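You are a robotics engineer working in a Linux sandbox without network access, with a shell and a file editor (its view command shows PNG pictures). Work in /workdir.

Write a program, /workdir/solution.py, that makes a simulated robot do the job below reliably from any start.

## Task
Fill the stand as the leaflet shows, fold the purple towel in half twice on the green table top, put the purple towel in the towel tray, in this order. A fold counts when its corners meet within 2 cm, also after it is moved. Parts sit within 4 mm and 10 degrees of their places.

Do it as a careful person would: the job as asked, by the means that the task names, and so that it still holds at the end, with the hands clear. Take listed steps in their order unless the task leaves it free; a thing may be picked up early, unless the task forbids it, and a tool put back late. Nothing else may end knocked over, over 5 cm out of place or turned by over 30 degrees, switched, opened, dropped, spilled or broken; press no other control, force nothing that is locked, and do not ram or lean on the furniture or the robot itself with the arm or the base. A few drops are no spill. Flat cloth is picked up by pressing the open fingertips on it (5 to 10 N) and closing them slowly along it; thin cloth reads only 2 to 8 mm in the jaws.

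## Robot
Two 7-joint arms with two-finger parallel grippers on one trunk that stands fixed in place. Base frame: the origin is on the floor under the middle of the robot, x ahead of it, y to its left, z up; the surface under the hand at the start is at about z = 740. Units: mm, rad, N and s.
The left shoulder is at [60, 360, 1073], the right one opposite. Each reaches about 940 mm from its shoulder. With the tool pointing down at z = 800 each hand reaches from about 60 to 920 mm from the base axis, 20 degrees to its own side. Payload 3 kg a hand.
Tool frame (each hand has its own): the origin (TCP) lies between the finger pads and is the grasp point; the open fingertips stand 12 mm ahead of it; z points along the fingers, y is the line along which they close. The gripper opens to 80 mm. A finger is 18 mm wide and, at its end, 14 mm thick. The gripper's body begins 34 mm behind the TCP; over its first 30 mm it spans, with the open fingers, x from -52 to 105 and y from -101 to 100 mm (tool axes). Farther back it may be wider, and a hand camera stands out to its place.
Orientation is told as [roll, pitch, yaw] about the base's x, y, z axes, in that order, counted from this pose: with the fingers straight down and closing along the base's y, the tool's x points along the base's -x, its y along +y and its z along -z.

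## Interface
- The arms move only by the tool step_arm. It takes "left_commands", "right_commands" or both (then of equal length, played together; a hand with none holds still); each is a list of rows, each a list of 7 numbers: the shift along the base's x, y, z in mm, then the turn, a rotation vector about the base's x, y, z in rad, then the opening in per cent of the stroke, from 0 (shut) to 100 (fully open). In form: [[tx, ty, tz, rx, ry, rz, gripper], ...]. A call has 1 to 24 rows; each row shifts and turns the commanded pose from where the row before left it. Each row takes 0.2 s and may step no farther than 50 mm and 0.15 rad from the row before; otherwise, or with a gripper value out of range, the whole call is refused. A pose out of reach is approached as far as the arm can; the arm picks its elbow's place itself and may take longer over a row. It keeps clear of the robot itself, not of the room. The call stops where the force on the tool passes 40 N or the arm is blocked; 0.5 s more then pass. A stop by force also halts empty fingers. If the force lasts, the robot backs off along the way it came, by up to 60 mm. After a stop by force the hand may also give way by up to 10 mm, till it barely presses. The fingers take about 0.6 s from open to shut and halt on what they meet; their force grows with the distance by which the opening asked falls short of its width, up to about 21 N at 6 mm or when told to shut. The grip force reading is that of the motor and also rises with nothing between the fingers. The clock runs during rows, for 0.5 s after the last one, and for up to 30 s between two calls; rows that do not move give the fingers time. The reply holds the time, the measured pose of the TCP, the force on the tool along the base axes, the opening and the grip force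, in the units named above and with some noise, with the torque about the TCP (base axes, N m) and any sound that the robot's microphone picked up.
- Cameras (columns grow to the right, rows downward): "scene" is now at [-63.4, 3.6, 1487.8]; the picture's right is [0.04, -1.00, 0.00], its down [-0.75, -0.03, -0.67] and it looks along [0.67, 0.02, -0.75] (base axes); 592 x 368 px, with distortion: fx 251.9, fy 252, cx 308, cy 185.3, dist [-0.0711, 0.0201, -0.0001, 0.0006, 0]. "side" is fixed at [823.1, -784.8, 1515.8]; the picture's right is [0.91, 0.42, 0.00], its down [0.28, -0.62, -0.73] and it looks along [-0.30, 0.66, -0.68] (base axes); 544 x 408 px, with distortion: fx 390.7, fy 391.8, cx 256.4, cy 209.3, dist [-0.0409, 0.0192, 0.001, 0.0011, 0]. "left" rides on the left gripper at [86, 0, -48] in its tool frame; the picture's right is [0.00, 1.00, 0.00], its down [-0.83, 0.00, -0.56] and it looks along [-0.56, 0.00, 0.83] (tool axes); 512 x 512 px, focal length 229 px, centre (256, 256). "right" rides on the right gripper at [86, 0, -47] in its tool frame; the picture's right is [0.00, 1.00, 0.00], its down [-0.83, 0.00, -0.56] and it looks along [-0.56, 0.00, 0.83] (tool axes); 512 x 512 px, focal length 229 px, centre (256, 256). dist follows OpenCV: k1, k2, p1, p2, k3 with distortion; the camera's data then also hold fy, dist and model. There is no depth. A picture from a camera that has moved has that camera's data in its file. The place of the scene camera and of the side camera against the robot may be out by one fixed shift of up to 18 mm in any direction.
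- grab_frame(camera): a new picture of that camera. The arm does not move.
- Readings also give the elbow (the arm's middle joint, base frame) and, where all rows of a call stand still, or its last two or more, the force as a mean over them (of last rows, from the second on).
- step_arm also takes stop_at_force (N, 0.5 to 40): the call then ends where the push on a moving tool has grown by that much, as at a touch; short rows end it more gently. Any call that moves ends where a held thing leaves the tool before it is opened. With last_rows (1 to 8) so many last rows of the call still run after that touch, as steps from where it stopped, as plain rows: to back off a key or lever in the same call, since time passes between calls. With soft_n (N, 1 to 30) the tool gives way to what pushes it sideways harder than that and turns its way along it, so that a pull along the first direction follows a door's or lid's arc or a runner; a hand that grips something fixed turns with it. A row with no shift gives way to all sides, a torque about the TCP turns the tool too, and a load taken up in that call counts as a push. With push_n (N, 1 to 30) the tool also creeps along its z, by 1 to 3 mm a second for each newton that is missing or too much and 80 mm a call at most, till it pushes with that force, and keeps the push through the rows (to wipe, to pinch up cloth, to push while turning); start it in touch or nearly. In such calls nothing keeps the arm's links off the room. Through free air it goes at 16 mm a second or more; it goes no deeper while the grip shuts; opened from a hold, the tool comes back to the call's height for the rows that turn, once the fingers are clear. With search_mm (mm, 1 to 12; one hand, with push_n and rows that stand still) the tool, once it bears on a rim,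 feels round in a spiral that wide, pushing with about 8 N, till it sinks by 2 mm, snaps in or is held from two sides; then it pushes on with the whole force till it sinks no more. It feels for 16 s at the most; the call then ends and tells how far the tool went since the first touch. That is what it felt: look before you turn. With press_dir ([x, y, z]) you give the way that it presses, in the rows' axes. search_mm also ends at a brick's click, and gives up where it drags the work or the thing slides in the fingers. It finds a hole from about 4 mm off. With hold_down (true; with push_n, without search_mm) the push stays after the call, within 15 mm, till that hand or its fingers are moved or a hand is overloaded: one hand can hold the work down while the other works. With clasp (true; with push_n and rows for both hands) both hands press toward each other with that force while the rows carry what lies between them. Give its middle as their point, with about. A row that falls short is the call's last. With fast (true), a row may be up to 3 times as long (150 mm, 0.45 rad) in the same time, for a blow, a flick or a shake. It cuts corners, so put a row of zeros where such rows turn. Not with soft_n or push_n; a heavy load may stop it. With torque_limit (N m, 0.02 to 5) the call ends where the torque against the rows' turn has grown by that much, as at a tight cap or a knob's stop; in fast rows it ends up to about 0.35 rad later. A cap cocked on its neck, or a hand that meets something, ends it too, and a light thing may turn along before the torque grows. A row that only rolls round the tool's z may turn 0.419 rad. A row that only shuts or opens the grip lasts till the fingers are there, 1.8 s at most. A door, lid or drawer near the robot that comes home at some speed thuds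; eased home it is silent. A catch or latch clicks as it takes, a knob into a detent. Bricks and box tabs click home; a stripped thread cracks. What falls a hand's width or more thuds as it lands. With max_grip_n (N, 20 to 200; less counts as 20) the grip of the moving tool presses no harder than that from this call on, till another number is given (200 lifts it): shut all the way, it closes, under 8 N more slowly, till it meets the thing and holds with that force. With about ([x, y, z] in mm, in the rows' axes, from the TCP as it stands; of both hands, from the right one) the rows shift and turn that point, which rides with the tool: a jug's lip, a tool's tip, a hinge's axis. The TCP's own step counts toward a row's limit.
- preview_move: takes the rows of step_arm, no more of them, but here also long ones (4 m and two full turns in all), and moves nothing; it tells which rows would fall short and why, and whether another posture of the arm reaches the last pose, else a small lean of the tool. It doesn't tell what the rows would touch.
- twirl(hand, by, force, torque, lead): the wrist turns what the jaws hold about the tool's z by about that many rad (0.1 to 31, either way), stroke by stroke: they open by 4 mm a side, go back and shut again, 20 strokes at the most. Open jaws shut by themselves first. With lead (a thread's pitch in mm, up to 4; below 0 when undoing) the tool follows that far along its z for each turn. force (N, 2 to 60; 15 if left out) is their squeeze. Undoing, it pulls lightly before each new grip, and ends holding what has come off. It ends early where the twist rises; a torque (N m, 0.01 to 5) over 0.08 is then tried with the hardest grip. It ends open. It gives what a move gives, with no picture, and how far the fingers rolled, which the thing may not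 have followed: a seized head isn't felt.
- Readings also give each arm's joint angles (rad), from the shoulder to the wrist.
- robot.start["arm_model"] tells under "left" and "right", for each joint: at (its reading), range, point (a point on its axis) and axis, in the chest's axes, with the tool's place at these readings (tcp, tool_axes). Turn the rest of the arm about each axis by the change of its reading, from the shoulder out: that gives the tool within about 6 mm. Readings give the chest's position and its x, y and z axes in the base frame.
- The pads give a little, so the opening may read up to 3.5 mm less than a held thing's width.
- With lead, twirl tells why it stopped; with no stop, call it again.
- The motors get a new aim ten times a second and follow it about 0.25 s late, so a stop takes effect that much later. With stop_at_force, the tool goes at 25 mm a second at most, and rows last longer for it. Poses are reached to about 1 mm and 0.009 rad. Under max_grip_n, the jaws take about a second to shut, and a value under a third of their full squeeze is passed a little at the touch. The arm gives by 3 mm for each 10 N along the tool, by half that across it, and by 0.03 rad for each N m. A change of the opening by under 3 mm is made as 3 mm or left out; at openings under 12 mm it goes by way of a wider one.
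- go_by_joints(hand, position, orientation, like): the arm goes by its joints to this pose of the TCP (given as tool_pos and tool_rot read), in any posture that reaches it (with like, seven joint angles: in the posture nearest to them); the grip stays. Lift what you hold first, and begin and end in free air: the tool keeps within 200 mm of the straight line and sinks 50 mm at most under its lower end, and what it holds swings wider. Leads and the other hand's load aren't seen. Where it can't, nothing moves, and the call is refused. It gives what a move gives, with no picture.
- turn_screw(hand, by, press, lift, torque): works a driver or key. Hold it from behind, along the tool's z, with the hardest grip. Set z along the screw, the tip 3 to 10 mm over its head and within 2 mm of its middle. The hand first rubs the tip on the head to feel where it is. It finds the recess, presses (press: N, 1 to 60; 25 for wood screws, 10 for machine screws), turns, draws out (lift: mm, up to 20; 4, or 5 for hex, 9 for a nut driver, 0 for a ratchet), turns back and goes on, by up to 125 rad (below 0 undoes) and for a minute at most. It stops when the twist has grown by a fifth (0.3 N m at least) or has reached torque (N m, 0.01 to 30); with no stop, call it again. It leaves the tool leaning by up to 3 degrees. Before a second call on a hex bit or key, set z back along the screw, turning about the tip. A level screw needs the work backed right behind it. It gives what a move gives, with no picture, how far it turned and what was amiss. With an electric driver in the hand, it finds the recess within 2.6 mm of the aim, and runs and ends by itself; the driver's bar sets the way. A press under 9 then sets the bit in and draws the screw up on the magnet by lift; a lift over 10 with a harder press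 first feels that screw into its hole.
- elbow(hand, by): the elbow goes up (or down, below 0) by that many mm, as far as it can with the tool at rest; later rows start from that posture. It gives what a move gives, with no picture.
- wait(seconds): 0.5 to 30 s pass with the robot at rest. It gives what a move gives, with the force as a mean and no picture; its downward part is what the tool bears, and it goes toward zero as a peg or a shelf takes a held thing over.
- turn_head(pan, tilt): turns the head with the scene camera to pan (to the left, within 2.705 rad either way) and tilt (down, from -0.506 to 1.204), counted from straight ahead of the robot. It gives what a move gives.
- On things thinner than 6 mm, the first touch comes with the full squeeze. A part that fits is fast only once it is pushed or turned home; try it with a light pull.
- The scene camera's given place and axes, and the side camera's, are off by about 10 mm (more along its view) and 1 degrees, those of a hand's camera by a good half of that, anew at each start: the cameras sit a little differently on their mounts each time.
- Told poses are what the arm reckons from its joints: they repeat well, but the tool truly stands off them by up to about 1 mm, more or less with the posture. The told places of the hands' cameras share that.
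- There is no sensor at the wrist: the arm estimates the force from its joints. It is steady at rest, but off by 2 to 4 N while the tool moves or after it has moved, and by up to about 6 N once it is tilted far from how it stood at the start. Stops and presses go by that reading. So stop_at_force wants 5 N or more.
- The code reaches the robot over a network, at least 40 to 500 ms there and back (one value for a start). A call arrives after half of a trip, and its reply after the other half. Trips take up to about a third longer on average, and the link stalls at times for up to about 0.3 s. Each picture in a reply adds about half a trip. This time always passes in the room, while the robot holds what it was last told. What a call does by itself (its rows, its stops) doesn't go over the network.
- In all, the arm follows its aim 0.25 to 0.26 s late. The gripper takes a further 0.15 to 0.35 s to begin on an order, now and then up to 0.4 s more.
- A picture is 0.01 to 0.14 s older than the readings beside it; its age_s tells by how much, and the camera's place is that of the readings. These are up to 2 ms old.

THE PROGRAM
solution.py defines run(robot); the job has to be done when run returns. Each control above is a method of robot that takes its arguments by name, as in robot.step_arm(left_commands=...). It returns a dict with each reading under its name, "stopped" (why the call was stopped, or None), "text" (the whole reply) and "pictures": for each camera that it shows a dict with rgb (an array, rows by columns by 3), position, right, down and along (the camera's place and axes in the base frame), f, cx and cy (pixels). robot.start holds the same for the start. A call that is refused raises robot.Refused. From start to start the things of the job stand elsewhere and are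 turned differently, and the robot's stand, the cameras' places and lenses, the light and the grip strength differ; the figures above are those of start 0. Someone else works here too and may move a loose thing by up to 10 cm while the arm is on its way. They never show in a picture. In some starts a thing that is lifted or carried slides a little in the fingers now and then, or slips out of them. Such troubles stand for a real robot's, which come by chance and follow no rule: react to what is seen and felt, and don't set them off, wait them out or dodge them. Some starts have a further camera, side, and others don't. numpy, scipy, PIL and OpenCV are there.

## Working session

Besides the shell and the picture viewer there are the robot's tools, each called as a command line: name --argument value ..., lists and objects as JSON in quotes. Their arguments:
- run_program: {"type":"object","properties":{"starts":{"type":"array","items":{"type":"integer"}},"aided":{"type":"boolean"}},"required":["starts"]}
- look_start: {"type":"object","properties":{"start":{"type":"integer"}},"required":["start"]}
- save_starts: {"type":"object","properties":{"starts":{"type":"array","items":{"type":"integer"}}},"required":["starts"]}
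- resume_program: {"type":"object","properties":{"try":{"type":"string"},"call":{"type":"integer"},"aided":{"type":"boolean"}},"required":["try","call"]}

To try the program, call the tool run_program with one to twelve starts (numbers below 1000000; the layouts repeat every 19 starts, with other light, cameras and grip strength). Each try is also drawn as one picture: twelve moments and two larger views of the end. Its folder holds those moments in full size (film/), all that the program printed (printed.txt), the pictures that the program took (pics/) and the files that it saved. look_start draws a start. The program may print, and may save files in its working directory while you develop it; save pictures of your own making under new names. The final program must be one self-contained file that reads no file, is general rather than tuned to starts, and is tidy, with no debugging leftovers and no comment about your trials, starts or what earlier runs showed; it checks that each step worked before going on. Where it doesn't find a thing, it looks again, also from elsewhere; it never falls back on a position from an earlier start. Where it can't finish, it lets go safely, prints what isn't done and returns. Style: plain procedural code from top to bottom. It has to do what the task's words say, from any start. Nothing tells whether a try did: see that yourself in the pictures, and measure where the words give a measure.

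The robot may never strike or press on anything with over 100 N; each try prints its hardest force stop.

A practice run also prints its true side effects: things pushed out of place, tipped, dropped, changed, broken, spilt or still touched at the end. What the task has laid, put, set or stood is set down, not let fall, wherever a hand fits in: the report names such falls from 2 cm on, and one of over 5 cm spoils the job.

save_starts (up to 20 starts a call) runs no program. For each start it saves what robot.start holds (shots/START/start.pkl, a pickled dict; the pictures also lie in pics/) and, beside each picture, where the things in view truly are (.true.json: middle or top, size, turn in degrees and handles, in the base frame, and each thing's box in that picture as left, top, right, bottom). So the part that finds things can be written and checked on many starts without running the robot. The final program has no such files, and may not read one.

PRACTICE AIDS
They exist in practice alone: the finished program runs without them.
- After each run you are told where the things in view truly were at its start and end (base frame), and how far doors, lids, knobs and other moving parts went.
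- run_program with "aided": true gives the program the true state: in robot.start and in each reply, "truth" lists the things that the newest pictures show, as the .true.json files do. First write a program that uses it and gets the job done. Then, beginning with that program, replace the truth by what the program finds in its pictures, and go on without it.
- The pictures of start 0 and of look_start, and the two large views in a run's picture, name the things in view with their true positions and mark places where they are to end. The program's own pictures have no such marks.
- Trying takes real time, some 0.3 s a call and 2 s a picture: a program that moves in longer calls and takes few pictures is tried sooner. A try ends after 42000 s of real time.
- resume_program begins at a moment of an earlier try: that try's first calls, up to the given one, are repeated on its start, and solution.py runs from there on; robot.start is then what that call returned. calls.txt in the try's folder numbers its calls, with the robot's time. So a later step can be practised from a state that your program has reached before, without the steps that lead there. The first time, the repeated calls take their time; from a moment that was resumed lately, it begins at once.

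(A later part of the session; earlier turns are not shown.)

```bash
cd /workdir && cat src/p3_stand.py
```

```text
# ---------------------------------------------------------------- the table and what is on it

SURVEYS = (((380, 330), (560, 210)), ((340, 480), (480, 300), (640, 200)), ((420, 220), (600, 400)))


def survey(bot, spots):
    """Pictures of the whole table, from both hands."""
    views = []
    for x, y in spots:
        travel(bot, {hand: pose_at((x, y * SIDE[hand]), 1130, 0.0, 0.15) for hand in HANDS}, opening=STROKE)
        views += [look(bot, hand) for hand in HANDS]
    return views


def find_table(views):
    """The lowest and highest x and y of the green top."""
    xs, ys = np.arange(100, 1100, 8), np.arange(-1000, 1000, 8)
    spots = at_height(lattice(xs, ys), TABLE)
    green = np.any([colours_at(view, spots) == GREEN for view in views], axis=0).reshape(len(xs), len(ys))
    green = cv2.morphologyEx(green.astype(np.uint8), cv2.MORPH_OPEN, np.ones((5, 5), np.uint8))
    top = spots[largest_patch(green).ravel(), :2]
    return np.percentile(top, [0.1, 99.9], axis=0) if len(top) else None


def largest_patch(mask):
    count, labels, stats, _ = cv2.connectedComponentsWithStats(mask.astype(np.uint8))
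    return labels == 1 + np.argmax(stats[1:, cv2.CC_STAT_AREA]) if count > 1 else labels > 0


def inside(spots, place, half_x, half_y):
    """Which spots lie in a rectangle about the place."""
    return np.all(np.abs(turned(spots - place[:2], -place[2])) < (half_x, half_y), axis=-1)


def table_spots(scene, spacing, margin=0.0):
    (x0, y0), (x1, y1) = scene.table
    return lattice(np.arange(x0 + margin, x1 - margin, spacing), np.arange(y0 + margin, y1 - margin, spacing))


def open_spots(scene, spacing, margin=0.0):
    """Spots of the table off the stand, the tray and the leaflet."""
    spots = table_spots(scene, spacing, margin)
    behind_edge = placed([150, 0], scene.leaflet.place)
    return spots[~(inside(spots, scene.stand.place, 64 + margin, 98 + margin)
                   | inside(spots, scene.tray.place, 110 + margin, 150 + margin)
                   | inside(spots, np.r_[behind_edge, scene.leaflet.place[2]], 150 + margin, 210 + margin))]


def find_furnishings(scene, views):
    """Note where the table, the stand, the tray and the leaflet are; tells whether all were seen."""
    scene.table = find_table(views)
    if scene.table is None:
        return False
    spots = table_spots(scene, 10)
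    for thing, least, size in ((scene.tray, 0.75, (130, 170)), (scene.stand, 0.7, (70, 100)),
                               (scene.leaflet, 0.7, (0, 0))):
        thing.place, score = find(views, thing.look, spots, 10)
        if score < least:
            return False
        spots = spots[~inside(spots, thing.place, *size)]
    return True


def find_loose_parts(scene, views):
    """Note roughly where the parts are that aren't in the stand yet."""
    for view in views:
        points = table_points(view)
        view.colour[np.any((points < scene.table[0] + 12) | (points > scene.table[1] - 12), axis=-1)] = 0
        for thing in (scene.leaflet, scene.tray):
            hull = placed(thing.hull, thing.place)
            pixels = project(view, hull[(hull - view.origin) @ view.axes[2] > 50])
            if len(pixels):
                cv2.fillConvexPoly(view.colour, cv2.convexHull(pixels.astype(np.int32)), 0)
    spots = open_spots(scene, 6, 10)
    for part in scene.parts:
        if not part.seated:
            place, score = find(views, part.hint, spots, 6)
            part.place, part.lift = place if score > 0.1 else None, 0.0
    spots = at_height(open_spots(scene, 12), TABLE + 20)
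    colours = np.array([colours_at(view, spots) for view in views])
    scene.towel = spots[2 * np.sum(colours == PURPLE, axis=0) > np.count_nonzero(colours, axis=0)]


def obstacles(scene, *without):
    """Points on the things that a hand has to keep clear of, and on the wall behind the table."""
    wall = lattice([scene.table[1, 0]], np.arange(-700, 701, 40), TABLE + np.arange(20, 341, 40))
    hulls = [(thing, thing.hull) for thing in (scene.stand, scene.tray, scene.leaflet)]
    hulls += [(part, part.stance.hull + [0, 0, part.lift]) for part in scene.parts]
    return np.vstack([wall] + [placed(hull, thing.place) for thing, hull in hulls
                               if thing.place is not None and not any(thing is other for other in without)])


def clearance(pose, gap, points):
    """The least distance of the hand from the points; below 0 where they meet."""
    local = (points - pose[:3]) @ tool_axes(pose)
    local[:, 1] = np.abs(local[:, 1])
    boxes = np.array([[(-9, gap / 2, -6), (9, gap / 2 + 16, 12)], [(-11, gap / 2, -34), (11, gap / 2 + 25, -6)],
                      [(-26, -103, -110), (26, 103, -34)], [(-54, -19, -100), (110, 19, -42)],
                      [(-46, -98, -156), (46, 98, -100)], [(-70, -70, -280), (70, 70, -150)]])
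    beyond = np.maximum(boxes[:, :1] - local, local - boxes[:, 1:])
    return (np.linalg.norm(np.maximum(beyond, 0), axis=2) + np.minimum(beyond.max(axis=2), 0)).min(initial=np.inf)


def can_take(hand, pose):
    """Whether the pose lies within the hand's reach and the turn of its wrist."""
    return reach_margin(hand, pose) > 0 and abs(pose[3] - middle_yaw(hand, pose)) < 2.6


def calibration_poses(scene, hand, thing, distance):
    """Free poses from which the hand's camera sees the thing in many ways."""
    target, points = at_height(thing.place[:2], STAND_TOP), obstacles(scene)
    poses = []
    for turn, pitch, nearer in ((1.7, 0.4, 0.92), (0.8, 0.0, 1.0), (0.0, 0.55, 0.83), (-0.8, 0.0, 1.0),
                                (-1.6, 0.55, 0.72), (-2.3, 0.1, 1.0)):
        yaw = middle_yaw(hand, target) + SIDE[hand] * turn
        tries = [viewpoint(target, yaw, pitch * share, distance * (1 + (nearer - 1) * share))
                 for share in (1.0, 0.6, 0.3)]
        poses += [pose for pose in tries if can_take(hand, pose) and clearance(pose, STROKE, points) > 35
                  and pose[2] > TRAVEL - 10][:1]
    return poses


def calibrate_cameras(bot, scene):
    """Calibrate the left camera on the stand and the right one on the tray."""
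    targets = {"left": (scene.stand, 240), "right": (scene.tray, 340)}
    poses = {hand: calibration_poses(scene, hand, *target) for hand, target in targets.items()}
    views = {hand: [] for hand in targets}
    while any(poses.values()):
        goals = {hand: poses[hand].pop() for hand in poses if poses[hand]}
        travel(bot, goals, level=TABLE + 190)
        for hand in goals:
            views[hand].append(look(bot, hand))
    return all([calibrate(bot, views[hand], thing) for hand, (thing, _) in targets.items()])


def look_round(bot, scene):
    """Find everything on the table and calibrate the cameras."""
    for spots in SURVEYS:
        views = survey(bot, spots)
        if find_furnishings(scene, views):
            if calibrate_cameras(bot, scene):
                views = [correct_view(view, bot.mount_error[view.hand]) for view in views]
                scene.table = find_table(views)
                scene.leaflet.place = find(views, LEAFLET.look, spots_round(scene.leaflet.place, 30, 5), 5)[0]
                find_loose_parts(scene, views)
                return
    raise Unfinished("the stand, the tray and the leaflet were not all found")


# ---------------------------------------------------------------- filling the stand

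SEAT_DEPTH = STAND_FLOOR - TABLE
CARRY_LIFT = 96.0
LEANS = (0.0, 0.14, -0.14, 0.28, -0.28, 0.52, -0.52)
VIEW_TURNS = np.array([0, 0.6, -0.6, 1.2, -1.2, 2, -2, 3])


def seat_of(scene, part):
    return np.r_[placed(part.seat, scene.stand.place), scene.stand.place[2]]


def note_place(scene, thing, place):
    """Note a thing's new place; the parts in the stand go with it."""
    thing.place = place
    for part in scene.parts:
        if part.seated:
            part.place = seat_of(scene, part)


def follow_furnishings(scene, views):
    """Note where the views show that the tray or the stand has been moved."""
    views = [SimpleNamespace(**{**vars(view), "colour": view.colour * (view.colour != PURPLE)}) for view in views]
    for thing in (scene.tray, scene.stand):
        still_there = likeness(views, thing.look, thing.place[None, :2], thing.place[2])[0]
        if still_there < 0.7:
            place, score = find(views, thing.look, spots_round(thing.place, 120, 10), 10)
            if score > max(0.75, still_there + 0.2):
                note_place(scene, thing, place)


def is_round(part):
    return len(part.stance.look.turns) == 1


def rate_holds(place, turns, grip, gap, points):
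    """The poses of the hand with this grip on a part at the place, turned in these ways, the best first.

    A grip is the hand's turn against the part, its lean, its offset and its height over the table.
    """
    grip_turn, lean, offset, height = grip
    points = points[np.linalg.norm(points[:, :2] - place[:2], axis=1) < 330]
    holds = []
    for turn in turns:
        yaw = wrist_yaw("left", place, place[2] + turn + grip_turn)
        pose = pose_at(place[:2] + offset * heading(yaw), TABLE + height, yaw, lean)
        if can_take("left", pose) and can_take("left", raised(pose, CARRY_LIFT)):
            room = clearance(pose, gap, points)
            worth = min(room, 8) + 0.2 * min(room, 20) - 0.5 * abs(yaw - middle_yaw("left", pose))
            if room > 2:
                holds.append(SimpleNamespace(worth=worth, pose=pose, place=place + [0, 0, turn]))
    return sorted(holds, key=lambda hold: -hold.worth)


def free_spot(scene, part):
    """An open place in easy reach of the left hand, turned so that the part is easy to take there.

    Places where a part was set down before come last.
    """
    spots = open_spots(scene, 20, 60)
    spots = spots[np.abs(np.linalg.norm(spots - shoulder("left")[:2], axis=1) - 480) < 140]
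    points = np.vstack([obstacles(scene, part)[::3], scene.towel])[:, :2]
    room = np.linalg.norm(spots[:, None] - points, axis=2).min(axis=1)
    uses = np.sum(np.linalg.norm(spots[:, None] - scene.used_spots, axis=2) < 70, axis=1)
    spot = spots[np.argmax(np.minimum(room, 150) - 50 * uses - 0.05 * np.linalg.norm(spots - part.place[:2], axis=1))]
    return np.r_[spot, middle_yaw("left", spot) - part.stance.holds[0][0]]


def plan_moves(scene, part, aim, holds):
    """Ways to "seat" the part, or to "tip" or "shift" it onto a free spot, the best first."""
    stance, any_turn = part.stance, ALL_ROUND[::2]
    at_pick = np.vstack([obstacles(scene, part), scene.towel[:0] if aim == "shift" else scene.towel])
    at_goal = obstacles(scene, part, scene.stand) if aim == "seat" else np.vstack([at_pick, scene.towel])
    goal = seat_of(scene, part) if aim == "seat" else free_spot(scene, part)
    goal_turns = (any_turn if is_round(part) or aim == "tip" else
                  (0.0, np.pi) if aim == "seat" else np.linspace(-1.3, 1.3, 9))
    plans = []
    for (turn, offset, width), lean in product(holds, stance.tipping[:1] if aim == "tip" else LEANS):
        height = stance.grip_height + 3 * abs(np.sin(lean))
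        grip = (turn, lean, offset, height)
        goal_grip = ((turn, stance.tipping[1], 0.0, stance.tipping[2]) if aim == "tip" else
                     (turn, lean, offset, height + SEAT_DEPTH * (aim == "seat")))
        picks = rate_holds(part.place, any_turn if is_round(part) else (0.0,), (turn, lean, offset, height + part.lift),
                           min(width + 24, STROKE), at_pick)
        puts = rate_holds(goal, goal_turns, goal_grip, min(width + 8, STROKE), at_goal) if picks else []
        plans += [SimpleNamespace(part=part, aim=aim, pick=picks[0].pose, put=put.pose, place=put.place, grip=grip,
                                  width=width, worth=picks[0].worth + put.worth - 12 * abs(lean) - 0.1 * abs(offset))
                  for put in (puts[::2] if aim == "tip" else puts[:1])]
    return sorted(plans, key=lambda plan: -plan.worth)


def neighbours(scene, part, within):
    """The other loose parts that are near this one."""
    return [other for other in scene.parts if other is not part and not other.seated and other.place is not None
            and np.linalg.norm(other.place[:2] - part.place[:2]) < within]


def choose_move(bot, scene, part):
    """The best move that the arm can follow: toward the part's seat, or else one that makes room for that."""
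    stance = part.stance
    tipping_holds = stance.holds[:2 if part.name == "soap" else 1]
    options = [(part, "tip", tipping_holds) if stance.tipping else (part, "seat", stance.holds),
               (part, "shift", stance.holds),
               *((other, "shift", other.stance.holds) for other in neighbours(scene, part, 95)),
               (part, "shift", stance.tight_holds)]
    for option in options:
        for plan in plan_moves(scene, *option)[:12]:
            over_pick, over_put = raised(plan.pick, CARRY_LIFT), raised(plan.put, CARRY_LIFT)
            if can_follow(bot, {"left": [over_pick, plan.pick, over_pick, over_put, plan.put]}):
                return plan
    raise Unfinished(f"the {part.name} is out of reach")


def camera_over(target, pose, height):
    """The pose shifted so that the camera is this high straight above the target."""
    return np.r_[target + [0, 0, height] - tool_axes(pose) @ CAMERA_IN_TOOL, pose[3:]]


def look_down(bot, scene, hand, target, yaws):
    """A picture from straight above the target, with the first of the yaws that fits; None if none does."""
    points = obstacles(scene)
    poses = [camera_over(target, pose_at(target, 0, wrist_yaw(hand, target, yaw), pitch), 135)
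             for pitch in (0.0, 0.3) for yaw in yaws]
    poses = [at_level(pose, max(pose[2], TRAVEL - 25)) for pose in poses]
    poses = [pose for pose in poses if can_take(hand, pose) and clearance(pose, STROKE, points) > 15]
    return look(bot, hand) if poses and travel(bot, {hand: poses[0]}, opening=STROKE) else None


def measure_part(view, part, reach=45):
    """Note how and exactly where the part is, near where it was last seen; tells whether it is there."""
    fits = []
    for stance in part.stances[:1] if part.seated else part.stances:
        place, score = find([view], stance.look, spots_round(part.place, reach, 3), 3, part.lift)
        agree = 0.4 * (score > 0.86)
        if stance.edges:
            place, _, agree = fit_edges(view, stance.edges, place, part.lift)
        if score > 0.68 and agree > 0.35:
            fits.append((score + agree / 3, stance, place))
    if fits:
        _, part.stance, part.place = max(fits, key=lambda fit: fit[0])
    return bool(fits)


def inspect_part(bot, scene, part, reach=45):
    """Look at the part from straight above and measure it and its neighbours; tells whether it is there."""
    for _ in range(2):
        target = at_height(part.place[:2], TABLE + part.stances[0].height + part.lift)
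        view = look_down(bot, scene, "left", target, tool_pose(bot, "left")[3] + VIEW_TURNS)
        if not (view and measure_part(view, part, reach)):
            return False
        if np.linalg.norm(part.place[:2] - target[:2]) < 15:
            break
    for other in () if part.seated else neighbours(scene, part, 110):
        measure_part(view, other, 18)
    return True


def find_mouth(bot, scene, beaker):
    """Look at both ends of the lying beaker and note the darker one as its top."""
    shades = []
    for yaw in beaker.place[2] + np.array([0, np.pi]):
        end = at_height(beaker.place[:2] + 37 * heading(yaw), TABLE + beaker.lift + 25)
        yaws = yaw + np.pi + np.array([1, -1, 0, 1.4, -1.4])
        view = look_down(bot, scene, "left", end + np.r_[105 * heading(yaw), 0], yaws)
        disc = end + turned(lattice([0], [-9, 0, 9], [-3, 4, 11]), yaw)
        shades.append(np.median(sample(view, view.tone[..., 2], disc)) if view else np.nan)
    ahead, behind = np.nan_to_num(shades, nan=-0.45)
    beaker.place[2] += np.pi * (behind < ahead)


def found_on_stand(bot, scene, part):
    """Look for the part on top of the stand and in its hollows."""
    for lift in (STAND_TOP - TABLE, SEAT_DEPTH + 3):
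        part.place, part.lift = scene.stand.place, lift
        if inspect_part(bot, scene, part, 96) and inside(part.place[:2], scene.stand.place, 64, 98):
            return True
    part.place, part.lift = None, 0.0
    return False


def locate_part(bot, scene, part):
    """Find the part anew and measure it."""
    for spots in ((), *SURVEYS):
        if spots:
            views = survey(bot, spots)
            follow_furnishings(scene, views)
            find_loose_parts(scene, views)
            park(bot, ["right"])
        if part.place is not None and inspect_part(bot, scene, part) or spots and found_on_stand(bot, scene, part):
            if part.name == "beaker" and part.stance.tipping:
                find_mouth(bot, scene, part)
            return
    raise Unfinished(f"the {part.name} was not found")


def settle(bot, hand, pose):
    """Bring the hand to the pose as exactly as it goes."""
    for _ in range(2):
        if not arrived(bot, hand, pose, 0.7):
            move(bot, {hand: pose})


def has_part(bot, plan):
    """Whether the fingers are shut on the part; after a stop they are given time to close."""
    if bot.opening["left"]:
        return False
    if bot.reply["stopped"]:
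        set_fingers(bot, ["left"], [0])
    return abs(finger_gap(bot, "left") - plan.width + 1.5) < 5


def let_go(bot, plan):
    set_fingers(bot, ["left"], [min(plan.width + 8, STROKE)] * 2)
    pose = tool_pose(bot, "left")
    move(bot, {"left": at_level(pose, max(pose[2], TRAVEL))}, step=30)


def pick_part(bot, plan):
    """Take the part, if it still is where it was measured, and lift it."""
    part = plan.part
    above = at_level(plan.pick, TABLE + part.lift + part.stance.height + 25)
    if not travel(bot, {"left": above}, opening=min(plan.width + 24, STROKE)):
        return False
    scores = likeness([look(bot, "left")], part.stance.look, spots_round(part.place, 21, 3), part.place[2], part.lift)
    if scores[len(scores) // 2] < max(0.4, 0.7 * scores.max()):
        return False
    if move(bot, {"left": plan.pick}, stop_at_force=9):
        settle(bot, "left", plan.pick)
    if tool_pose(bot, "left")[2] < plan.pick[2] + (14 if part.lift else 3):
        set_fingers(bot, ["left"], [min(plan.width + 4, STROKE), 0], max_grip_n=20)
    if has_part(bot, plan):
        move(bot, {"left": raised(plan.pick, CARRY_LIFT)}, step=30)
        part.lift = 0.0
    if has_part(bot, plan):
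        return True
    let_go(bot, plan)
    return False


def measure_stand(bot, scene, pose):
    """Look at the stand with the hand turned and raised as in the pose; tells whether it is there."""
    over = at_level(camera_over(at_height(scene.stand.place[:2], STAND_TOP), pose, 0), pose[2])
    over[:2] -= 45 * heading(pose[3])
    points = obstacles(scene)
    for share in (1.0, 0.7, 0.4, 0.0):
        goal = pose + share * (over - pose)
        if can_take("left", goal) and clearance(goal, STROKE, points) > 10:
            break
    move(bot, {"left": goal}, step=30)
    view = look(bot, "left")
    for reach in (0, 130):
        place = find([view], STAND.look, spots_round(scene.stand.place, reach, 8), 8)[0] if reach else scene.stand.place
        place, _, agree = fit_edges(view, STAND.edges, place)
        if agree > 0.25:
            note_place(scene, scene.stand, place)
            return True
    return False


def insert_part(bot, scene, plan):
    """Carry the held part to its seat and set it in; tells whether it went down into it."""
    planned_for = scene.stand.place
    if not (measure_stand(bot, scene, raised(plan.put, CARRY_LIFT - SEAT_DEPTH)) and has_part(bot, plan)):
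        return False
    home = plan.put + [0, 0, 0, near_angle(scene.stand.place[2] - planned_for[2], 0.0), 0, 0]
    home[:2] = placed(turned(plan.put[:2] - planned_for[:2], -planned_for[2]), scene.stand.place)
    over_rim = raised(home, STAND_TOP - STAND_FLOOR + 17)
    move(bot, {"left": [raised(home, CARRY_LIFT - SEAT_DEPTH), over_rim]}, step=25)
    if not has_part(bot, plan):
        return False
    settle(bot, "left", over_rim)
    move(bot, {"left": raised(home, -1)}, step=4, stop_at_force=6)
    if has_part(bot, plan) and tool_pose(bot, "left")[2] > home[2] + 4:
        send(bot, {"left": [[0.0] * 7] * 4}, push_n=7, search_mm=5)
    return tool_pose(bot, "left")[2] < home[2] + 11


def set_down(bot, plan, pose):
    """Carry the held part to the pose on the table and leave it there."""
    now = tool_pose(bot, "left")
    level = max(now[2], pose[2] + CARRY_LIFT)
    if move(bot, {"left": [at_level(now, level), at_level(pose, level), raised(pose, 25)]}, step=25):
        move(bot, {"left": raised(pose, -5)}, step=5, stop_at_force=6)
    let_go(bot, plan)


def sits_in_stand(bot, scene, part):
    """Look whether the part sits in its place; before a second look the stand is measured anew."""
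    for again in (False, True):
        if again:
            measure_stand(bot, scene, at_level(tool_pose(bot, "left"), TABLE + 150))
        part.place, part.stance, part.seated, part.lift = seat_of(scene, part), part.stances[0], True, SEAT_DEPTH
        if inspect_part(bot, scene, part) and np.linalg.norm(part.place[:2] - seat_of(scene, part)[:2]) < 4:
            return True
    part.place, part.seated, part.lift = None, False, 0.0
    return False


def seat_part(bot, scene, part):
    """Put one part in its place in the stand and see that it sits there."""
    for _ in range(20):
        locate_part(bot, scene, part)
        plan = choose_move(bot, scene, part)
        if not pick_part(bot, plan):
            continue
        if plan.aim != "seat":
            set_down(bot, plan, plan.put)
            plan.part.place, scene.used_spots = plan.place, np.vstack([scene.used_spots, plan.place[:2]])
        elif insert_part(bot, scene, plan):
            let_go(bot, plan)
            if sits_in_stand(bot, scene, part):
                return
        elif has_part(bot, plan):
            aside = rate_holds(free_spot(scene, part), ALL_ROUND, plan.grip, plan.width + 8, obstacles(scene, part))
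            set_down(bot, plan, aside[0].pose if aside else plan.pick)
            part.place = aside[0].place if aside else part.place
        else:
            let_go(bot, plan)
            part.place = None
    raise Unfinished(f"the {part.name} is not in the stand")


def fill_stand(bot, scene):
    """Seat the parts in their order; those seated before are looked at once more."""
    park(bot, ["right"])
    for part in scene.parts:
        if not (part.seated and sits_in_stand(bot, scene, part)):
            seat_part(bot, scene, part)
```

```bash
cd /workdir && cat ev.py; python3 ev.py 049 101,106,115,114,116,118,103,109,110,111,119,121 | cut -c1-400
```

```text
# ev.py run starts : compact towel events
import sys,re
run=sys.argv[1]
for i in sys.argv[2].split(','):
    print('==',i); on=False; line=''; pic=None; tow=''; pics=[]
    for l in open(f'runs/{run}_start{i}/log.txt'):
        m=re.match(r'\[(\d+)\] (\d+)/\d+\s+(.*)',l)
        if not m: continue
        n,t,s=m.groups(); s=re.sub(r'\s+',' ',s)
        if s.startswith('> spread_towel'): on=True
        if s.startswith('pic'): pics.append(int(s.split()[1]))
        if not on: continue
        if s.startswith('TOWEL'): tow=s
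        if s.startswith('rect'):
            v=re.findall(r'-?\d+\.?\d*',s)
            line+=f"\n {t}s [{n}] p{pics[-1]} open {tow.split('open')[1].split()[0] if tow else '?'} {float(v[3]):.0f}x{float(v[4]):.0f} r{float(v[5]):.0f}:"
        elif s.startswith('= plan_edges'): line+=' E'+str(re.findall(r'worth=(-?[\d.]+)',s)[:3]).replace("'",'')
        elif s.startswith('> pinch'): line+=' P'+''.join(h[0] for h in re.findall(r'(left|right):',s))
        elif s.startswith('< take_hold'): line+='+' if 'True' in s else '-'
        elif s.startswith('> trail'): line+=' trail'
        elif s.startswith('> take_corner'): line+=' corner'
        elif s.startswith('< take_trailing_tip'): line+=' tip'+('+' if 'True' in s else '-')
        elif s.startswith('> lay_between'): line+=' LAY'+s.split()[-2]
        elif s.startswith('> fold_l'): line+=' FOLD1'
        elif s.startswith('> fold_c'): line+=' FOLD2'
        elif s.startswith('> carry'): line+=' CARRY'
        elif s.startswith('= note_place'): line+=' MOVED'
        elif s.startswith('preview'): line+=' pv'
        elif 'STOP' in s:
            w=s.split('STOP')[1]; line+=' !'+('left' if 'left the tool' in w else 'touch' if 'as asked' in w or 'grown' in w or 'stop_at' in w else re.sub(r'stopped in row \d+ ','',w)[:45])
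    print(line)
== 101

 263s [158] p44 open 0.26 150x219 r51: E[] corner Pr !touch+ trail
 303s [171] p45 open 0.2 162x612 r47: Pl !touch Pl !touch+ tip+ LAY-1 !touch
 355s [194] p47 open 0.47 178x345 r64: E[2.93] Plr !touch Plr !touch+ LAY-1.00
 415s [216] p49 open 0.59 177x430 r80: E[] corner Pr !touch+ trail
 446s [227] p50 open 0.29 174x670 r43: Pl+ tip+ LAY-1
 489s [242] p52 open 0.62 180x464 r78: E[3.95, 2.44] Plr !touch Pr !touch+ LAY1.00 !touch
 541s [264] p54 open 0.95 270x435 r24: E[4.92, 3.62] Plr !touch+ LAY-1.00
 574s [278] p56 open 0.96 269x454 r19: E[4.91, 3.85] Plr !touch+ LAY-1.00
 613s [292] p58 open 0.95 266x455 r19: E[4.89, 3.57] Plr !touch+ LAY1.00
 649s [306] p60 open 1.0 273x452 r22: E[4.91, 4.81] Plr+ LAY1.00
 689s [320] p62 open 0.96 269x451 r23: E[4.85, 4.37] Plr !touch+ LAY-1.00
 726s [334] p64 open 0.99 272x453 r8: FOLD1 Plr !touch
 757s [347] p66 open 0.52 133x465 r20:
 759s [350] p68 open 0.52 135x467 r21: E[4.83, 3.79, 2.24] Plr !touch Pr !touch+ LAY-1.00
 811s [372] p70 open 0.58 159x444 r30: E[4.83, 4.43, 3.37] Plr !touch+ LAY1.00
 849s [386] p72 open 1.0 274x452 r7: FOLD1 Plr !touch
 881s [399] p74 open 0.94 261x448 r23:
 883s [402] p76 open 0.94 263x450 r23: E[4.85, 4.81] Plr !touch+ LAY-1.00 !left
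 921s [417] p78 open 0.48 163x406 r80: E[] corner Pl !touch+ trail
 960s [429] p79 open 0.21 206x625 r92: Pr !touch+ tip+ LAY-1 !touch
 992s [443] p81 open 0.69 211x434 r61: E[4.72, 3.66, 3.40] Plr !touch Pr !touch !left Pr !touch+ LAY-1.00 !touch
 1058s [471] p83 open 0.67 194x448 r37: E[4.89, 4.80, 2.96] Plr !touch+ LAY-1.00
 1096s [485] p85 open 0.78 215x453 r28: E[4.96, 4.84] Plr !touch Pl !touch+ LAY-1.00
 1149s [507] p87 open 0.71 203x452 r40: E[4.85, 3.91] Plr
== 106

 185s [116] p37 open 0.27 149x212 r40: E[] corner Pr !touch Pr !touch+ trail
 233s [135] p38 open 0.12 145x661 r61: tip- trail !touch
 258s [146] p40 open 0.28 114x307 r48: corner Pl !touch+ trail
 293s [157] p41 open 0.19 191x603 r94: Pr Pr Pr Pr- tip- trail
 334s [182] p43 open 0.35 137x305 r39: corner Pr !touch+ trail
 369s [193] p44 open 0.16 241x713 r148: Pl !touch+ tip+ LAY-1 !touch
 410s [208] p46 open 0.63 214x406 r82: E[2.84] Plr !touch+ LAY1.00
 448s [222] p48 open 0.98 274x447 r12: E[4.87, 4.60] Plr !touch+ LAY-1.00
 483s [236] p50 open 1.0 275x453 r7: FOLD1 Plr !touch !left
 511s [248] p52 open 0.96 266x442 r11:
 512s [251] p54 open 0.96 268x446 r12: E[4.77, 4.75] Plr !touch+ LAY-1.00
 545s [265] p56 open 1.0 274x452 r7: FOLD1 Plr !touch
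 584s [278] p58 open 0.94 263x446 r22:
 586s [281] p60 open 0.94 265x449 r24: E[4.80, 4.77] Plr !touch+ LAY-1.00
 618s [295] p62 open 0.98 273x452 r31: E[4.87, 3.81] Plr !touch+ LAY-1.00
 656s [309] p64 open 1.0 273x455 r9: FOLD1 Plr !touch ! (left hand): the arm was blocked (arm near t
 693s [324] p66 open 0.53 138x464 r18:
 698s [327] p68 open 0.53 138x459 r16: FOLD2 Pl
 730s [342] p70 open 0.27 142x229 r9: !touch CARRY Pr ! (right hand): the force on the tool passed i
 800s [378] p76 open 0.27 142x230 r9: !touch !touch !touch !touch !touch !touch
== 115

 259s [156] p46 open 0.27 150x227 r57: E[] corner Pr+ trail
 298s [168] p47 open 0.22 178x872 r94: Pl !touch+ tip+ LAY-1
 340s [183] p49 open 0.49 152x462 r102: E[3.58] Plr+ LAY1.00 !touch
 382s [197] p51 open 0.96 275x450 r52: E[4.79, 2.88] Plr !touch+ LAY1.00 !touch
 417s [211] p53 open 1.0 274x455 r8: FOLD1 Plr !touch
 459s [225] p55 open 0.47 129x444 r27:
 460s [228] p57 open 0.47 129x445 r26: E[4.29, 3.66, 2.52] Plr !touch+ LAY-1.00 !touch
 500s [242] p59 open 0.59 162x453 r10: E[4.92, 4.80] Plr !touch+ LAY1.00 !touch
 533s [256] p61 open 1.0 274x454 r6: FOLD1 Plr !touch
 574s [270] p63 open 0.51 136x465 r19:
 575s [273] p65 open 0.51 136x468 r19: E[4.85, 4.74, 1.65] Plr !touch+ LAY-1.00
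 617s [287] p67 open 0.6 162x457 r12: E[4.97, 4.80, 2.54] Plr !touch+ LAY1.00
 650s [301] p69 open 1.0 274x457 r5: FOLD1 Plr !touch
 692s [315] p71 open 0.52 138x457 r13: FOLD2 Pr
 725s [330] p73 open 0.27 138x230 r8: CARRY Pr
 797s [363] p79 open 0.27 139x232 r10: MOVED !touch !touch !touch !touch !touch MOVED
== 114

 222s [133] p44 open 0.27 150x226 r56: E[] corner Pr+ trail
 265s [146] p45 open 0.19 144x740 r28: Pl !touch+ tip+ LAY-1 !touch
 306s [161] p47 open 0.63 184x437 r57: E[4.39, 1.93] Plr+ LAY1.00
 341s [175] p49 open 0.99 274x453 r9: FOLD1 Plr !left
 381s [189] p51 open 0.51 136x466 r19: FOLD2 Pr
 414s [204] p53 open 0.28 144x231 r15: CARRY Pr
 470s [229] p59 open 0.28 143x235 r14: !touch !touch !touch
 528s [261] p64 open 0.28 137x241 r14: E[] corner Pr !touch+ trail
 571s [274] p65 open 0.33 202x867 r59: Pl+ tip+ LAY-1
 605s [288] p67 open 0.61 179x449 r66: E[3.95, 2.19] Plr Pl !touch+ LAY1.00 !touch
 662s [310] p69 open 0.91 263x436 r23: E[4.54, 3.80] Plr !touch+ LAY-1.00
 696s [324] p71 open 0.99 274x452 r7: FOLD1 Plr !touch
 734s [337] p73 open 0.53 136x467 r20:
 736s [340] p75 open 0.53 137x469 r19: E[4.88, 3.83, 3.70] Plr !touch+ LAY-1.00
 777s [354] p77 open 0.58 158x458 r25: E[4.84, 3.85, 3.14] Plr !touch Pl !touch !left Pl !touch+ LAY-1.00
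 849s [382] p79 open 0.63 184x449 r55: E[4.86, 2.73] Plr !touch Pl !touch+ LAY-1.00
 904s [404] p81 open 0.66 198x442 r76: E[4.92, 3.22, 2.20] Plr !touch Plr !touch !left+ LAY-1.00
 962s [427] p83 open 0.66 215x415 r90: corner Pl !touch Pl !touch Pl !touch+ trail
 1022s [452] p84 open 0.21 161x585 r40: Pr+ tip+ LAY-1 !touch
 1061s [467] p86 open 0.44 128x407 r61: E[2.73] Plr !touch Pl !touch+ LAY1.00
 1118s [489] p88 open 0.47 196x391 r141: E[3.09] Plr !touch !left Pl !touch
== 116

 196s [135] p39 open 0.26 139x222 r38: E[] corner Pr !touch Pr !touch+ trail
 248s [155] p40 open 0.27 205x840 r85: Pl !touch+ tip+ LAY-1
 283s [170] p42 open 0.57 161x466 r73: E[3.74] Plr !touch Pr !touch+ LAY1.00
 331s [190] p44 open 0.83 242x443 r43: E[3.89, 3.85] Plr !touch Plr !touch !left !left Pl !touch+ LAY1.00 !touch
 405s [220] p46 open 0.68 189x452 r9: E[4.90, 4.80] Plr !touch Pr !touch !left Pr !touch+ LAY1.00
 472s [248] p48 open 0.61 169x455 r16: corner Pl !touch+ trail
 507s [259] p49 open 0.28 216x606 r91: Pr !touch Pr !touch Pr !left Pr !touch+ tip+ LAY-1 !touch
 586s [291] p51 open 0.67 202x423 r45: E[3.91] Plr !touch+ LAY1.00
 624s [305] p53 open 0.99 273x449 r8: FOLD1 Plr !touch
 656s [318] p55 open 0.51 138x452 r20:
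 658s [321] p57 open 0.51 139x453 r20: E[4.73, 4.61, 1.64] Plr !touch !left Pl !touch+ LAY-1.00 !touch
 706s [344] p59 open 0.6 165x446 r17: E[4.89, 4.76] Plr !touch+ LAY1.00
 741s [358] p61 open 0.61 184x423 r54: E[3.08, 2.43] Plr !touch+ LAY-1.00 !touch
 777s [372] p63 open 0.44 134x452 r103: corner Pl Pl !touch !left+ trail
 833s [392] p64 open 0.17 163x574 r34: Pr Pr Pr Pr- tip- trail
 872s [417] p66 open 0.32 117x383 r83: corner Pr !touch+ trail
 906s [428] p67 open 0.32 201x896 r63: Pl !touch+ tip+ LAY-1
 943s [442] p69 open 0.6 179x436 r62: E[3.72, 2.46] Plr !touch+ LAY1.00 !touch
 986s [456] p71 open 0.98 273x452 r10: FOLD1 Plr !touch
 1021s [469] p73 open 0.51 135x461 r20:
 1022s [472] p75 open 0.51 136x464 r18: E[4.85, 3.88, 2.13] Plr !touch Plr !touch+ LAY-1.00
 1075s [494] p77 open 0.68 186x454 r12: E[4.93, 4.89] Plr !touch !left Pl !touch !left+ LAY-1.00
 1127s [518] p79 open 0.71 194x452 r32: E[4.90, 3.96] Plr !touch
== 118

 206s [118] p37 open 0.26 147x214 r45: E[] corner Pr !touch+ trail
 249s [131] p38 open 0.2 173x600 r34: Pl !touch Pl !touch+ tip+ LAY-1
 304s [154] p40 open 0.59 251x359 r159: E[3.28] Plr !touch+ LAY1.00
 345s [168] p42 open 0.98 272x447 r11: FOLD1 Plr !touch !left
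 389s [182] p44 open 0.92 261x444 r34:
 391s [185] p46 open 0.92 263x447 r33: E[4.88, 4.82] Plr !touch+ LAY1.00
 429s [199] p48 open 0.97 269x451 r19: E[4.93, 4.76] Plr !touch+ LAY-1.00
 467s [213] p50 open 1.0 272x454 r7: FOLD1 Plr !touch !left
 506s [227] p52 open 0.94 260x446 r19:
 508s [230] p54 open 0.94 263x449 r19: E[4.85, 4.82] Plr !touch+ LAY1.00
 547s [244] p56 open 1.0 272x453 r10: FOLD1 Plr !touch
 589s [257] p58 open 0.93 264x446 r26:
 591s [260] p60 open 0.93 266x447 r26: E[4.81, 4.80] Plr !touch+ LAY1.00
 627s [274] p62 open 0.96 266x452 r21: E[4.91, 4.45] Plr !touch Pl+ LAY1.00
 679s [296] p64 open 0.86 237x455 r38: E[4.86] Plr !touch+ LAY-1.00
 714s [310] p66 open 0.99 271x454 r23: E[4.93, 4.82] Plr !touch+ LAY-1.00
 753s [324] p68 open 0.9 245x455 r14: E[4.95, 3.70] Plr !touch+ LAY1.00
 788s [338] p70 open 0.95 266x452 r20: E[4.91, 4.75] Plr !touch Plr !touch Plr !touch+ LAY1.00 !touch
 865s [366] p72 open 0.76 208x457 r15: corner Pl !touch+ trail
 899s [377] p73 open 0.15 183x486 r95: tip- trail !touch
 926s [388] p75 open 0.2 160x163 r30: corner Pr !touch+ trail
 961s [399] p76 open 0.15 152x512 r81: tip- trail
 987s [410] p78 open 0.32 112x318 r46: corner Pl !touch+ trail
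 1016s [421] p79 open 0.12 245x490 r66: tip- trail
 1042s [432] p81 open 0.2 152x171 r45:
 1044s [435] p83 open 0.2 128x199 r48: E[] corner Pr !touch+ trail
 1075s [446] p84 open 0.12 250x342 r95: tip- trail
 1102s [457] p86 open 0.25 140x219 r42: corner Pl !touch+ trail
 1137s [468] p87 open 0.11 199x473 r43: tip- trail !touch
== 103

 206s [125] p39 open 0.27 151x227 r62: E[] corner Pr !touch+ trail
 245s [137] p40 open 0.27 156x888 r37: Pl !touch+ tip+ LAY-1
 284s [152] p42 open 0.46 138x469 r95: E[] corner Pr+ trail
 322s [164] p43 open 0.25 176x879 r52: Pl !touch+ tip+ LAY-1
 362s [179] p45 open 0.46 146x484 r109: E[3.73] Plr !touch Pr !touch+ LAY1.00 !touch
 415s [201] p47 open 0.89 268x425 r52: E[3.68] Plr !touch Pr !touch+ LAY1.00 !touch
 473s [223] p49 open 0.91 262x438 r42: E[4.75, 3.77] Plr !touch Pr !touch+ LAY1.00
 532s [245] p51 open 0.77 220x444 r60: corner Pr !touch+ trail
 571s [257] p52 open 0.21 262x792 r93: Pl !touch+ tip+ LAY-1 !touch
 604s [271] p54 open 0.39 115x428 r24: E[3.35, 3.30, 3.07] Plr !touch+ LAY1.00
 639s [285] p56 open 0.99 273x451 r9: FOLD1 Plr !touch
 670s [298] p58 open 0.94 261x446 r17:
 672s [301] p60 open 0.94 263x449 r16: E[4.84, 4.80] Plr !touch+ LAY1.00
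 709s [315] p62 open 0.99 274x455 r8: FOLD1 Plr !touch
 743s [328] p64 open 0.52 135x465 r18: FOLD2 Pr
 774s [343] p66 open 0.27 140x233 r17: CARRY Pr
 830s [368] p72 open 0.27 145x232 r15: MOVED !touch !touch !touch !touch MOVED
== 109

 216s [113] p37 open 0.26 151x213 r46: E[] corner Pr Pr+ trail
 280s [132] p38 open 0.19 176x678 r83: Pl Pl Pl Pl- tip- trail
 330s [157] p40 open 0.39 129x404 r63: corner Pl !touch+ trail
 364s [168] p41 open 0.21 196x479 r73: Pr !touch+ tip+ LAY-1 !touch
 404s [183] p43 open 0.58 178x413 r70: E[3.85] Plr !touch+ LAY1.00
 447s [197] p45 open 0.99 274x446 r9: E[4.94, 4.66] Plr !touch+ LAY-1.00
 484s [211] p47 open 1.0 273x454 r7: FOLD1 Plr !touch
 526s [224] p49 open 0.52 134x467 r20:
 529s [227] p51 open 0.52 136x468 r20: E[4.86, 3.92, 3.69] Plr !touch+ LAY-1.00
 572s [241] p53 open 0.6 166x454 r22: E[4.63, 3.90, 2.60] Plr !touch+ LAY-1.00 !touch
 614s [255] p55 open 0.7 193x453 r13: E[4.93, 4.85] Plr !touch+ LAY1.00
 652s [269] p57 open 0.99 273x454 r8: FOLD1 Plr !touch
 694s [282] p59 open 0.51 139x459 r16: FOLD2 Pr
 730s [297] p61 open 0.27 140x231 r7: CARRY Pr
 794s [322] p67 open 0.27 143x231 r8: !touch !touch !touch
== 110

 178s [117] p38 open 0.25 146x209 r45: E[] corner Pr Pr !touch+ trail
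 236s [138] p39 open 0.15 157x843 r45: Pl !touch Pl !touch+ tip+ LAY-1 !touch
 283s [161] p41 open 0.52 198x356 r99: E[] corner Pr !touch Pr !touch+ trail
 337s [180] p42 open 0.25 185x905 r66: Pl !touch+ tip+ LAY-1
 379s [195] p44 open 0.56 158x467 r85: E[3.79] Plr !touch+ LAY1.00
 416s [209] p46 open 0.98 273x446 r20: E[4.83, 4.82] Plr !touch+ LAY-1.00
 454s [223] p48 open 0.98 274x451 r23: E[4.96, 4.83] Plr !touch Pr !touch Pr !touch+ LAY-1.00
 529s [251] p50 open 0.89 246x452 r29: E[4.97, 4.85] Plr !touch Pr !touch+ LAY-1.00
 583s [273] p52 open 0.76 215x449 r39: corner Pl !touch+ trail
 616s [284] p53 open 0.19 116x595 r46: Pr !touch Pr !touch+ tip+ LAY-1
 669s [307] p55 open 0.52 152x449 r82: E[3.11, 2.35] Plr !touch+ LAY1.00 !touch
 713s [321] p57 open 0.61 221x405 r142: E[3.68] Plr Pl !touch+ LAY1.00 !touch
 763s [343] p59 open 0.64 233x403 r144: E[3.71] Plr !touch+ LAY1.00
 802s [357] p61 open 0.7 234x417 r133: E[3.49, 2.91] Plr !touch+ LAY1.00
 840s [371] p63 open 0.68 245x404 r140: E[4.58, 3.87] Plr !touch+ LAY1.00
 877s [385] p65 open 0.76 264x412 r126: E[3.95] Plr !touch+ LAY1.00
 914s [399] p67 open 0.87 244x451 r30: E[4.91, 4.90] Plr !touch+ LAY-1.00
 950s [413] p69 open 1.0 272x451 r7: FOLD1 Plr !touch
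 984s [426] p71 open 0.52 134x464 r22:
 985s [429] p73 open 0.52 135x467 r19: E[4.87, 1.89, 1.61] Plr !touch+ LAY-1.00
 1022s [443] p75 open 0.6 165x457 r13: E[4.94, 4.92] Plr !touch+ LAY1.00
 1058s [457] p77 open 0.99 272x449 r8: FOLD1 Plr !touch
 1094s [470] p79 open 0.52 138x455 r12: FOLD2 Pr
 1124s [485] p81 open 0.26 140x230 r9: CARRY Pr
== 111

 260s [168] p54 open 0.27 147x225 r46: E[] corner Pr !touch+ trail
 299s [180] p55 open 0.25 173x795 r76: Pl !touch+ tip+ LAY-1
 339s [195] p57 open 0.48 141x459 r86: E[] corner Pr !touch+ trail
 375s [207] p58 open 0.22 199x782 r76: Pl !touch+ tip+ LAY-1
 415s [222] p60 open 0.43 134x474 r88: E[] corner Pr !touch Pr !touch+ trail
 468s [242] p61 open 0.21 137x848 r57: Pl !touch+ tip+ LAY-1
 504s [257] p63 open 0.46 146x468 r97: E[3.66] Plr !touch Pr !touch+ LAY1.00 !touch
 560s [279] p65 open 0.75 242x391 r47: E[3.51, 2.69] Plr !touch+ LAY1.00 !touch
 598s [293] p67 open 0.92 270x434 r44: E[3.83, 3.61] Plr !touch+ LAY1.00 !touch
 632s [307] p69 open 0.98 275x447 r13: E[4.92, 4.75] Plr !touch+ LAY-1.00
 667s [321] p71 open 0.99 275x452 r7: FOLD1 Plr !touch !left
 708s [334] p73 open 0.96 265x447 r8:
 709s [337] p75 open 0.96 266x448 r8: FOLD1 Plr !touch !left
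 749s [351] p77 open 0.9 257x445 r40:
 750s [354] p79 open 0.9 260x445 r41: E[4.88, 4.80] Plr !touch+ LAY-1.00
 789s [368] p81 open 0.99 274x452 r7: FOLD1 Plr !touch
 825s [381] p83 open 0.53 138x465 r18: FOLD2 Pr
 857s [396] p85 open 0.28 145x235 r16: CARRY Pr
 911s [421] p91 open 0.28 145x235 r16: !touch !touch !touch !touch
== 119

 198s [120] p38 open 0.26 150x221 r53: E[] corner Pr !touch+ trail
 234s [132] p39 open 0.2 150x772 r47: Pl !touch+ tip+ LAY-1
 272s [147] p41 open 0.59 177x452 r89: E[3.73, 2.44] Plr !touch Pr !touch+ LAY1.00 !touch
 327s [169] p43 open 1.0 275x453 r8: FOLD1 Plr !touch
 367s [182] p45 open 0.95 266x447 r23:
 369s [185] p47 open 0.95 268x451 r23: E[4.85, 4.82] Plr !touch+ LAY1.00
 405s [199] p49 open 0.98 270x454 r19: E[4.94, 4.84] Plr !touch+ LAY1.00
 444s [213] p51 open 0.98 272x453 r22: E[4.87, 3.82] Plr !touch+ LAY-1.00
 483s [227] p53 open 0.96 268x454 r21: E[4.94, 4.44] Plr !touch+ LAY-1.00
 519s [241] p55 open 0.87 241x454 r10: E[4.94, 4.79] Plr !touch+ LAY1.00
 558s [255] p57 open 0.99 272x455 r8: FOLD1 Plr !touch !left
 600s [269] p59 open 0.95 266x449 r24:
 602s [272] p61 open 0.95 267x453 r24: E[4.89, 4.84] Plr !touch+ LAY1.00
 641s [286] p63 open 0.97 271x454 r19: E[4.95, 4.83] Plr !touch+ LAY1.00
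 680s [300] p65 open 0.95 269x453 r26: E[4.94, 2.62] Plr !touch+ LAY-1.00
 714s [314] p67 open 0.91 250x455 r7: E[4.95, 4.89] Plr !touch Pr !touch+ LAY-1.00
 768s [336] p69 open 0.84 239x453 r46: E[4.92, 3.76] Plr !touch+ LAY1.00
 807s [350] p71 open 0.99 273x455 r9: FOLD1 Plr !touch !left
 845s [364] p73 open 0.49 156x405 r26:
 847s [367] p75 open 0.49 155x406 r27: E[3.16, 3.07, 2.68] Plr !touch !left+ LAY-1.00 !touch
 887s [382] p77 open 0.92 275x421 r28: E[3.66, 2.72] Plr !touch+ LAY-1.00 !touch
 929s [396] p79 open 0.97 273x447 r19: E[4.97, 3.78] Plr !touch+ LAY1.00
 964s [410] p81 open 0.99 272x453 r9: FOLD1 Plr !touch
 998s [423] p83 open 0.52 137x458 r12: FOLD2 Pr
 1031s [438] p85 open 0.26 139x228 r12: !touch CARRY Pr
 1101s [471] p91 open 0.27 142x228 r7: !touch !touch !touch !touch !touch
== 121

 299s [184] p56 open 0.27 154x216 r54: E[] corner Pr !touch+ trail
 336s [196] p57 open 0.23 138x599 r46: Pl !touch+ tip+ LAY-1
 377s [211] p59 open 0.48 144x471 r103: E[3.60] Plr !touch+ LAY1.00 !touch
 421s [225] p61 open 0.92 268x429 r50: E[3.76] Plr !touch+ LAY1.00 !touch
 459s [239] p63 open 1.0 269x453 r7: E[4.93, 4.73] Plr !touch+ LAY-1.00
 498s [253] p65 open 0.95 263x450 r31: E[1.85] Plr !touch Pr+ LAY-1.00 !touch
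 555s [275] p67 open 0.8 216x455 r27: corner Pl !touch+ trail
 591s [286] p68 open 0.25 158x520 r51: Pr !touch+ tip+ LAY-1
 634s [301] p70 open 0.58 208x451 r171: E[3.18] Plr !touch+ LAY1.00 !touch
 674s [315] p72 open 0.97 268x450 r48: E[4.72, 1.75] Plr !touch+ LAY1.00
 709s [329] p74 open 0.94 251x454 r16: E[4.90, 4.75] Plr !touch+ LAY1.00
 748s [343] p76 open 0.96 266x454 r34: E[4.98, 4.72] Plr !touch+ LAY-1.00
 783s [357] p78 open 1.0 269x454 r8: FOLD1 Plr !touch
 814s [370] p80 open 0.52 132x464 r17: FOLD2 Pr !touch
 846s [385] p82 open 0.27 139x232 r11: CARRY Pr
 911s [414] p88 open 0.28 140x225 r8: MOVED !touch !touch !touch !touch !touch !touch !touch MOVED
```

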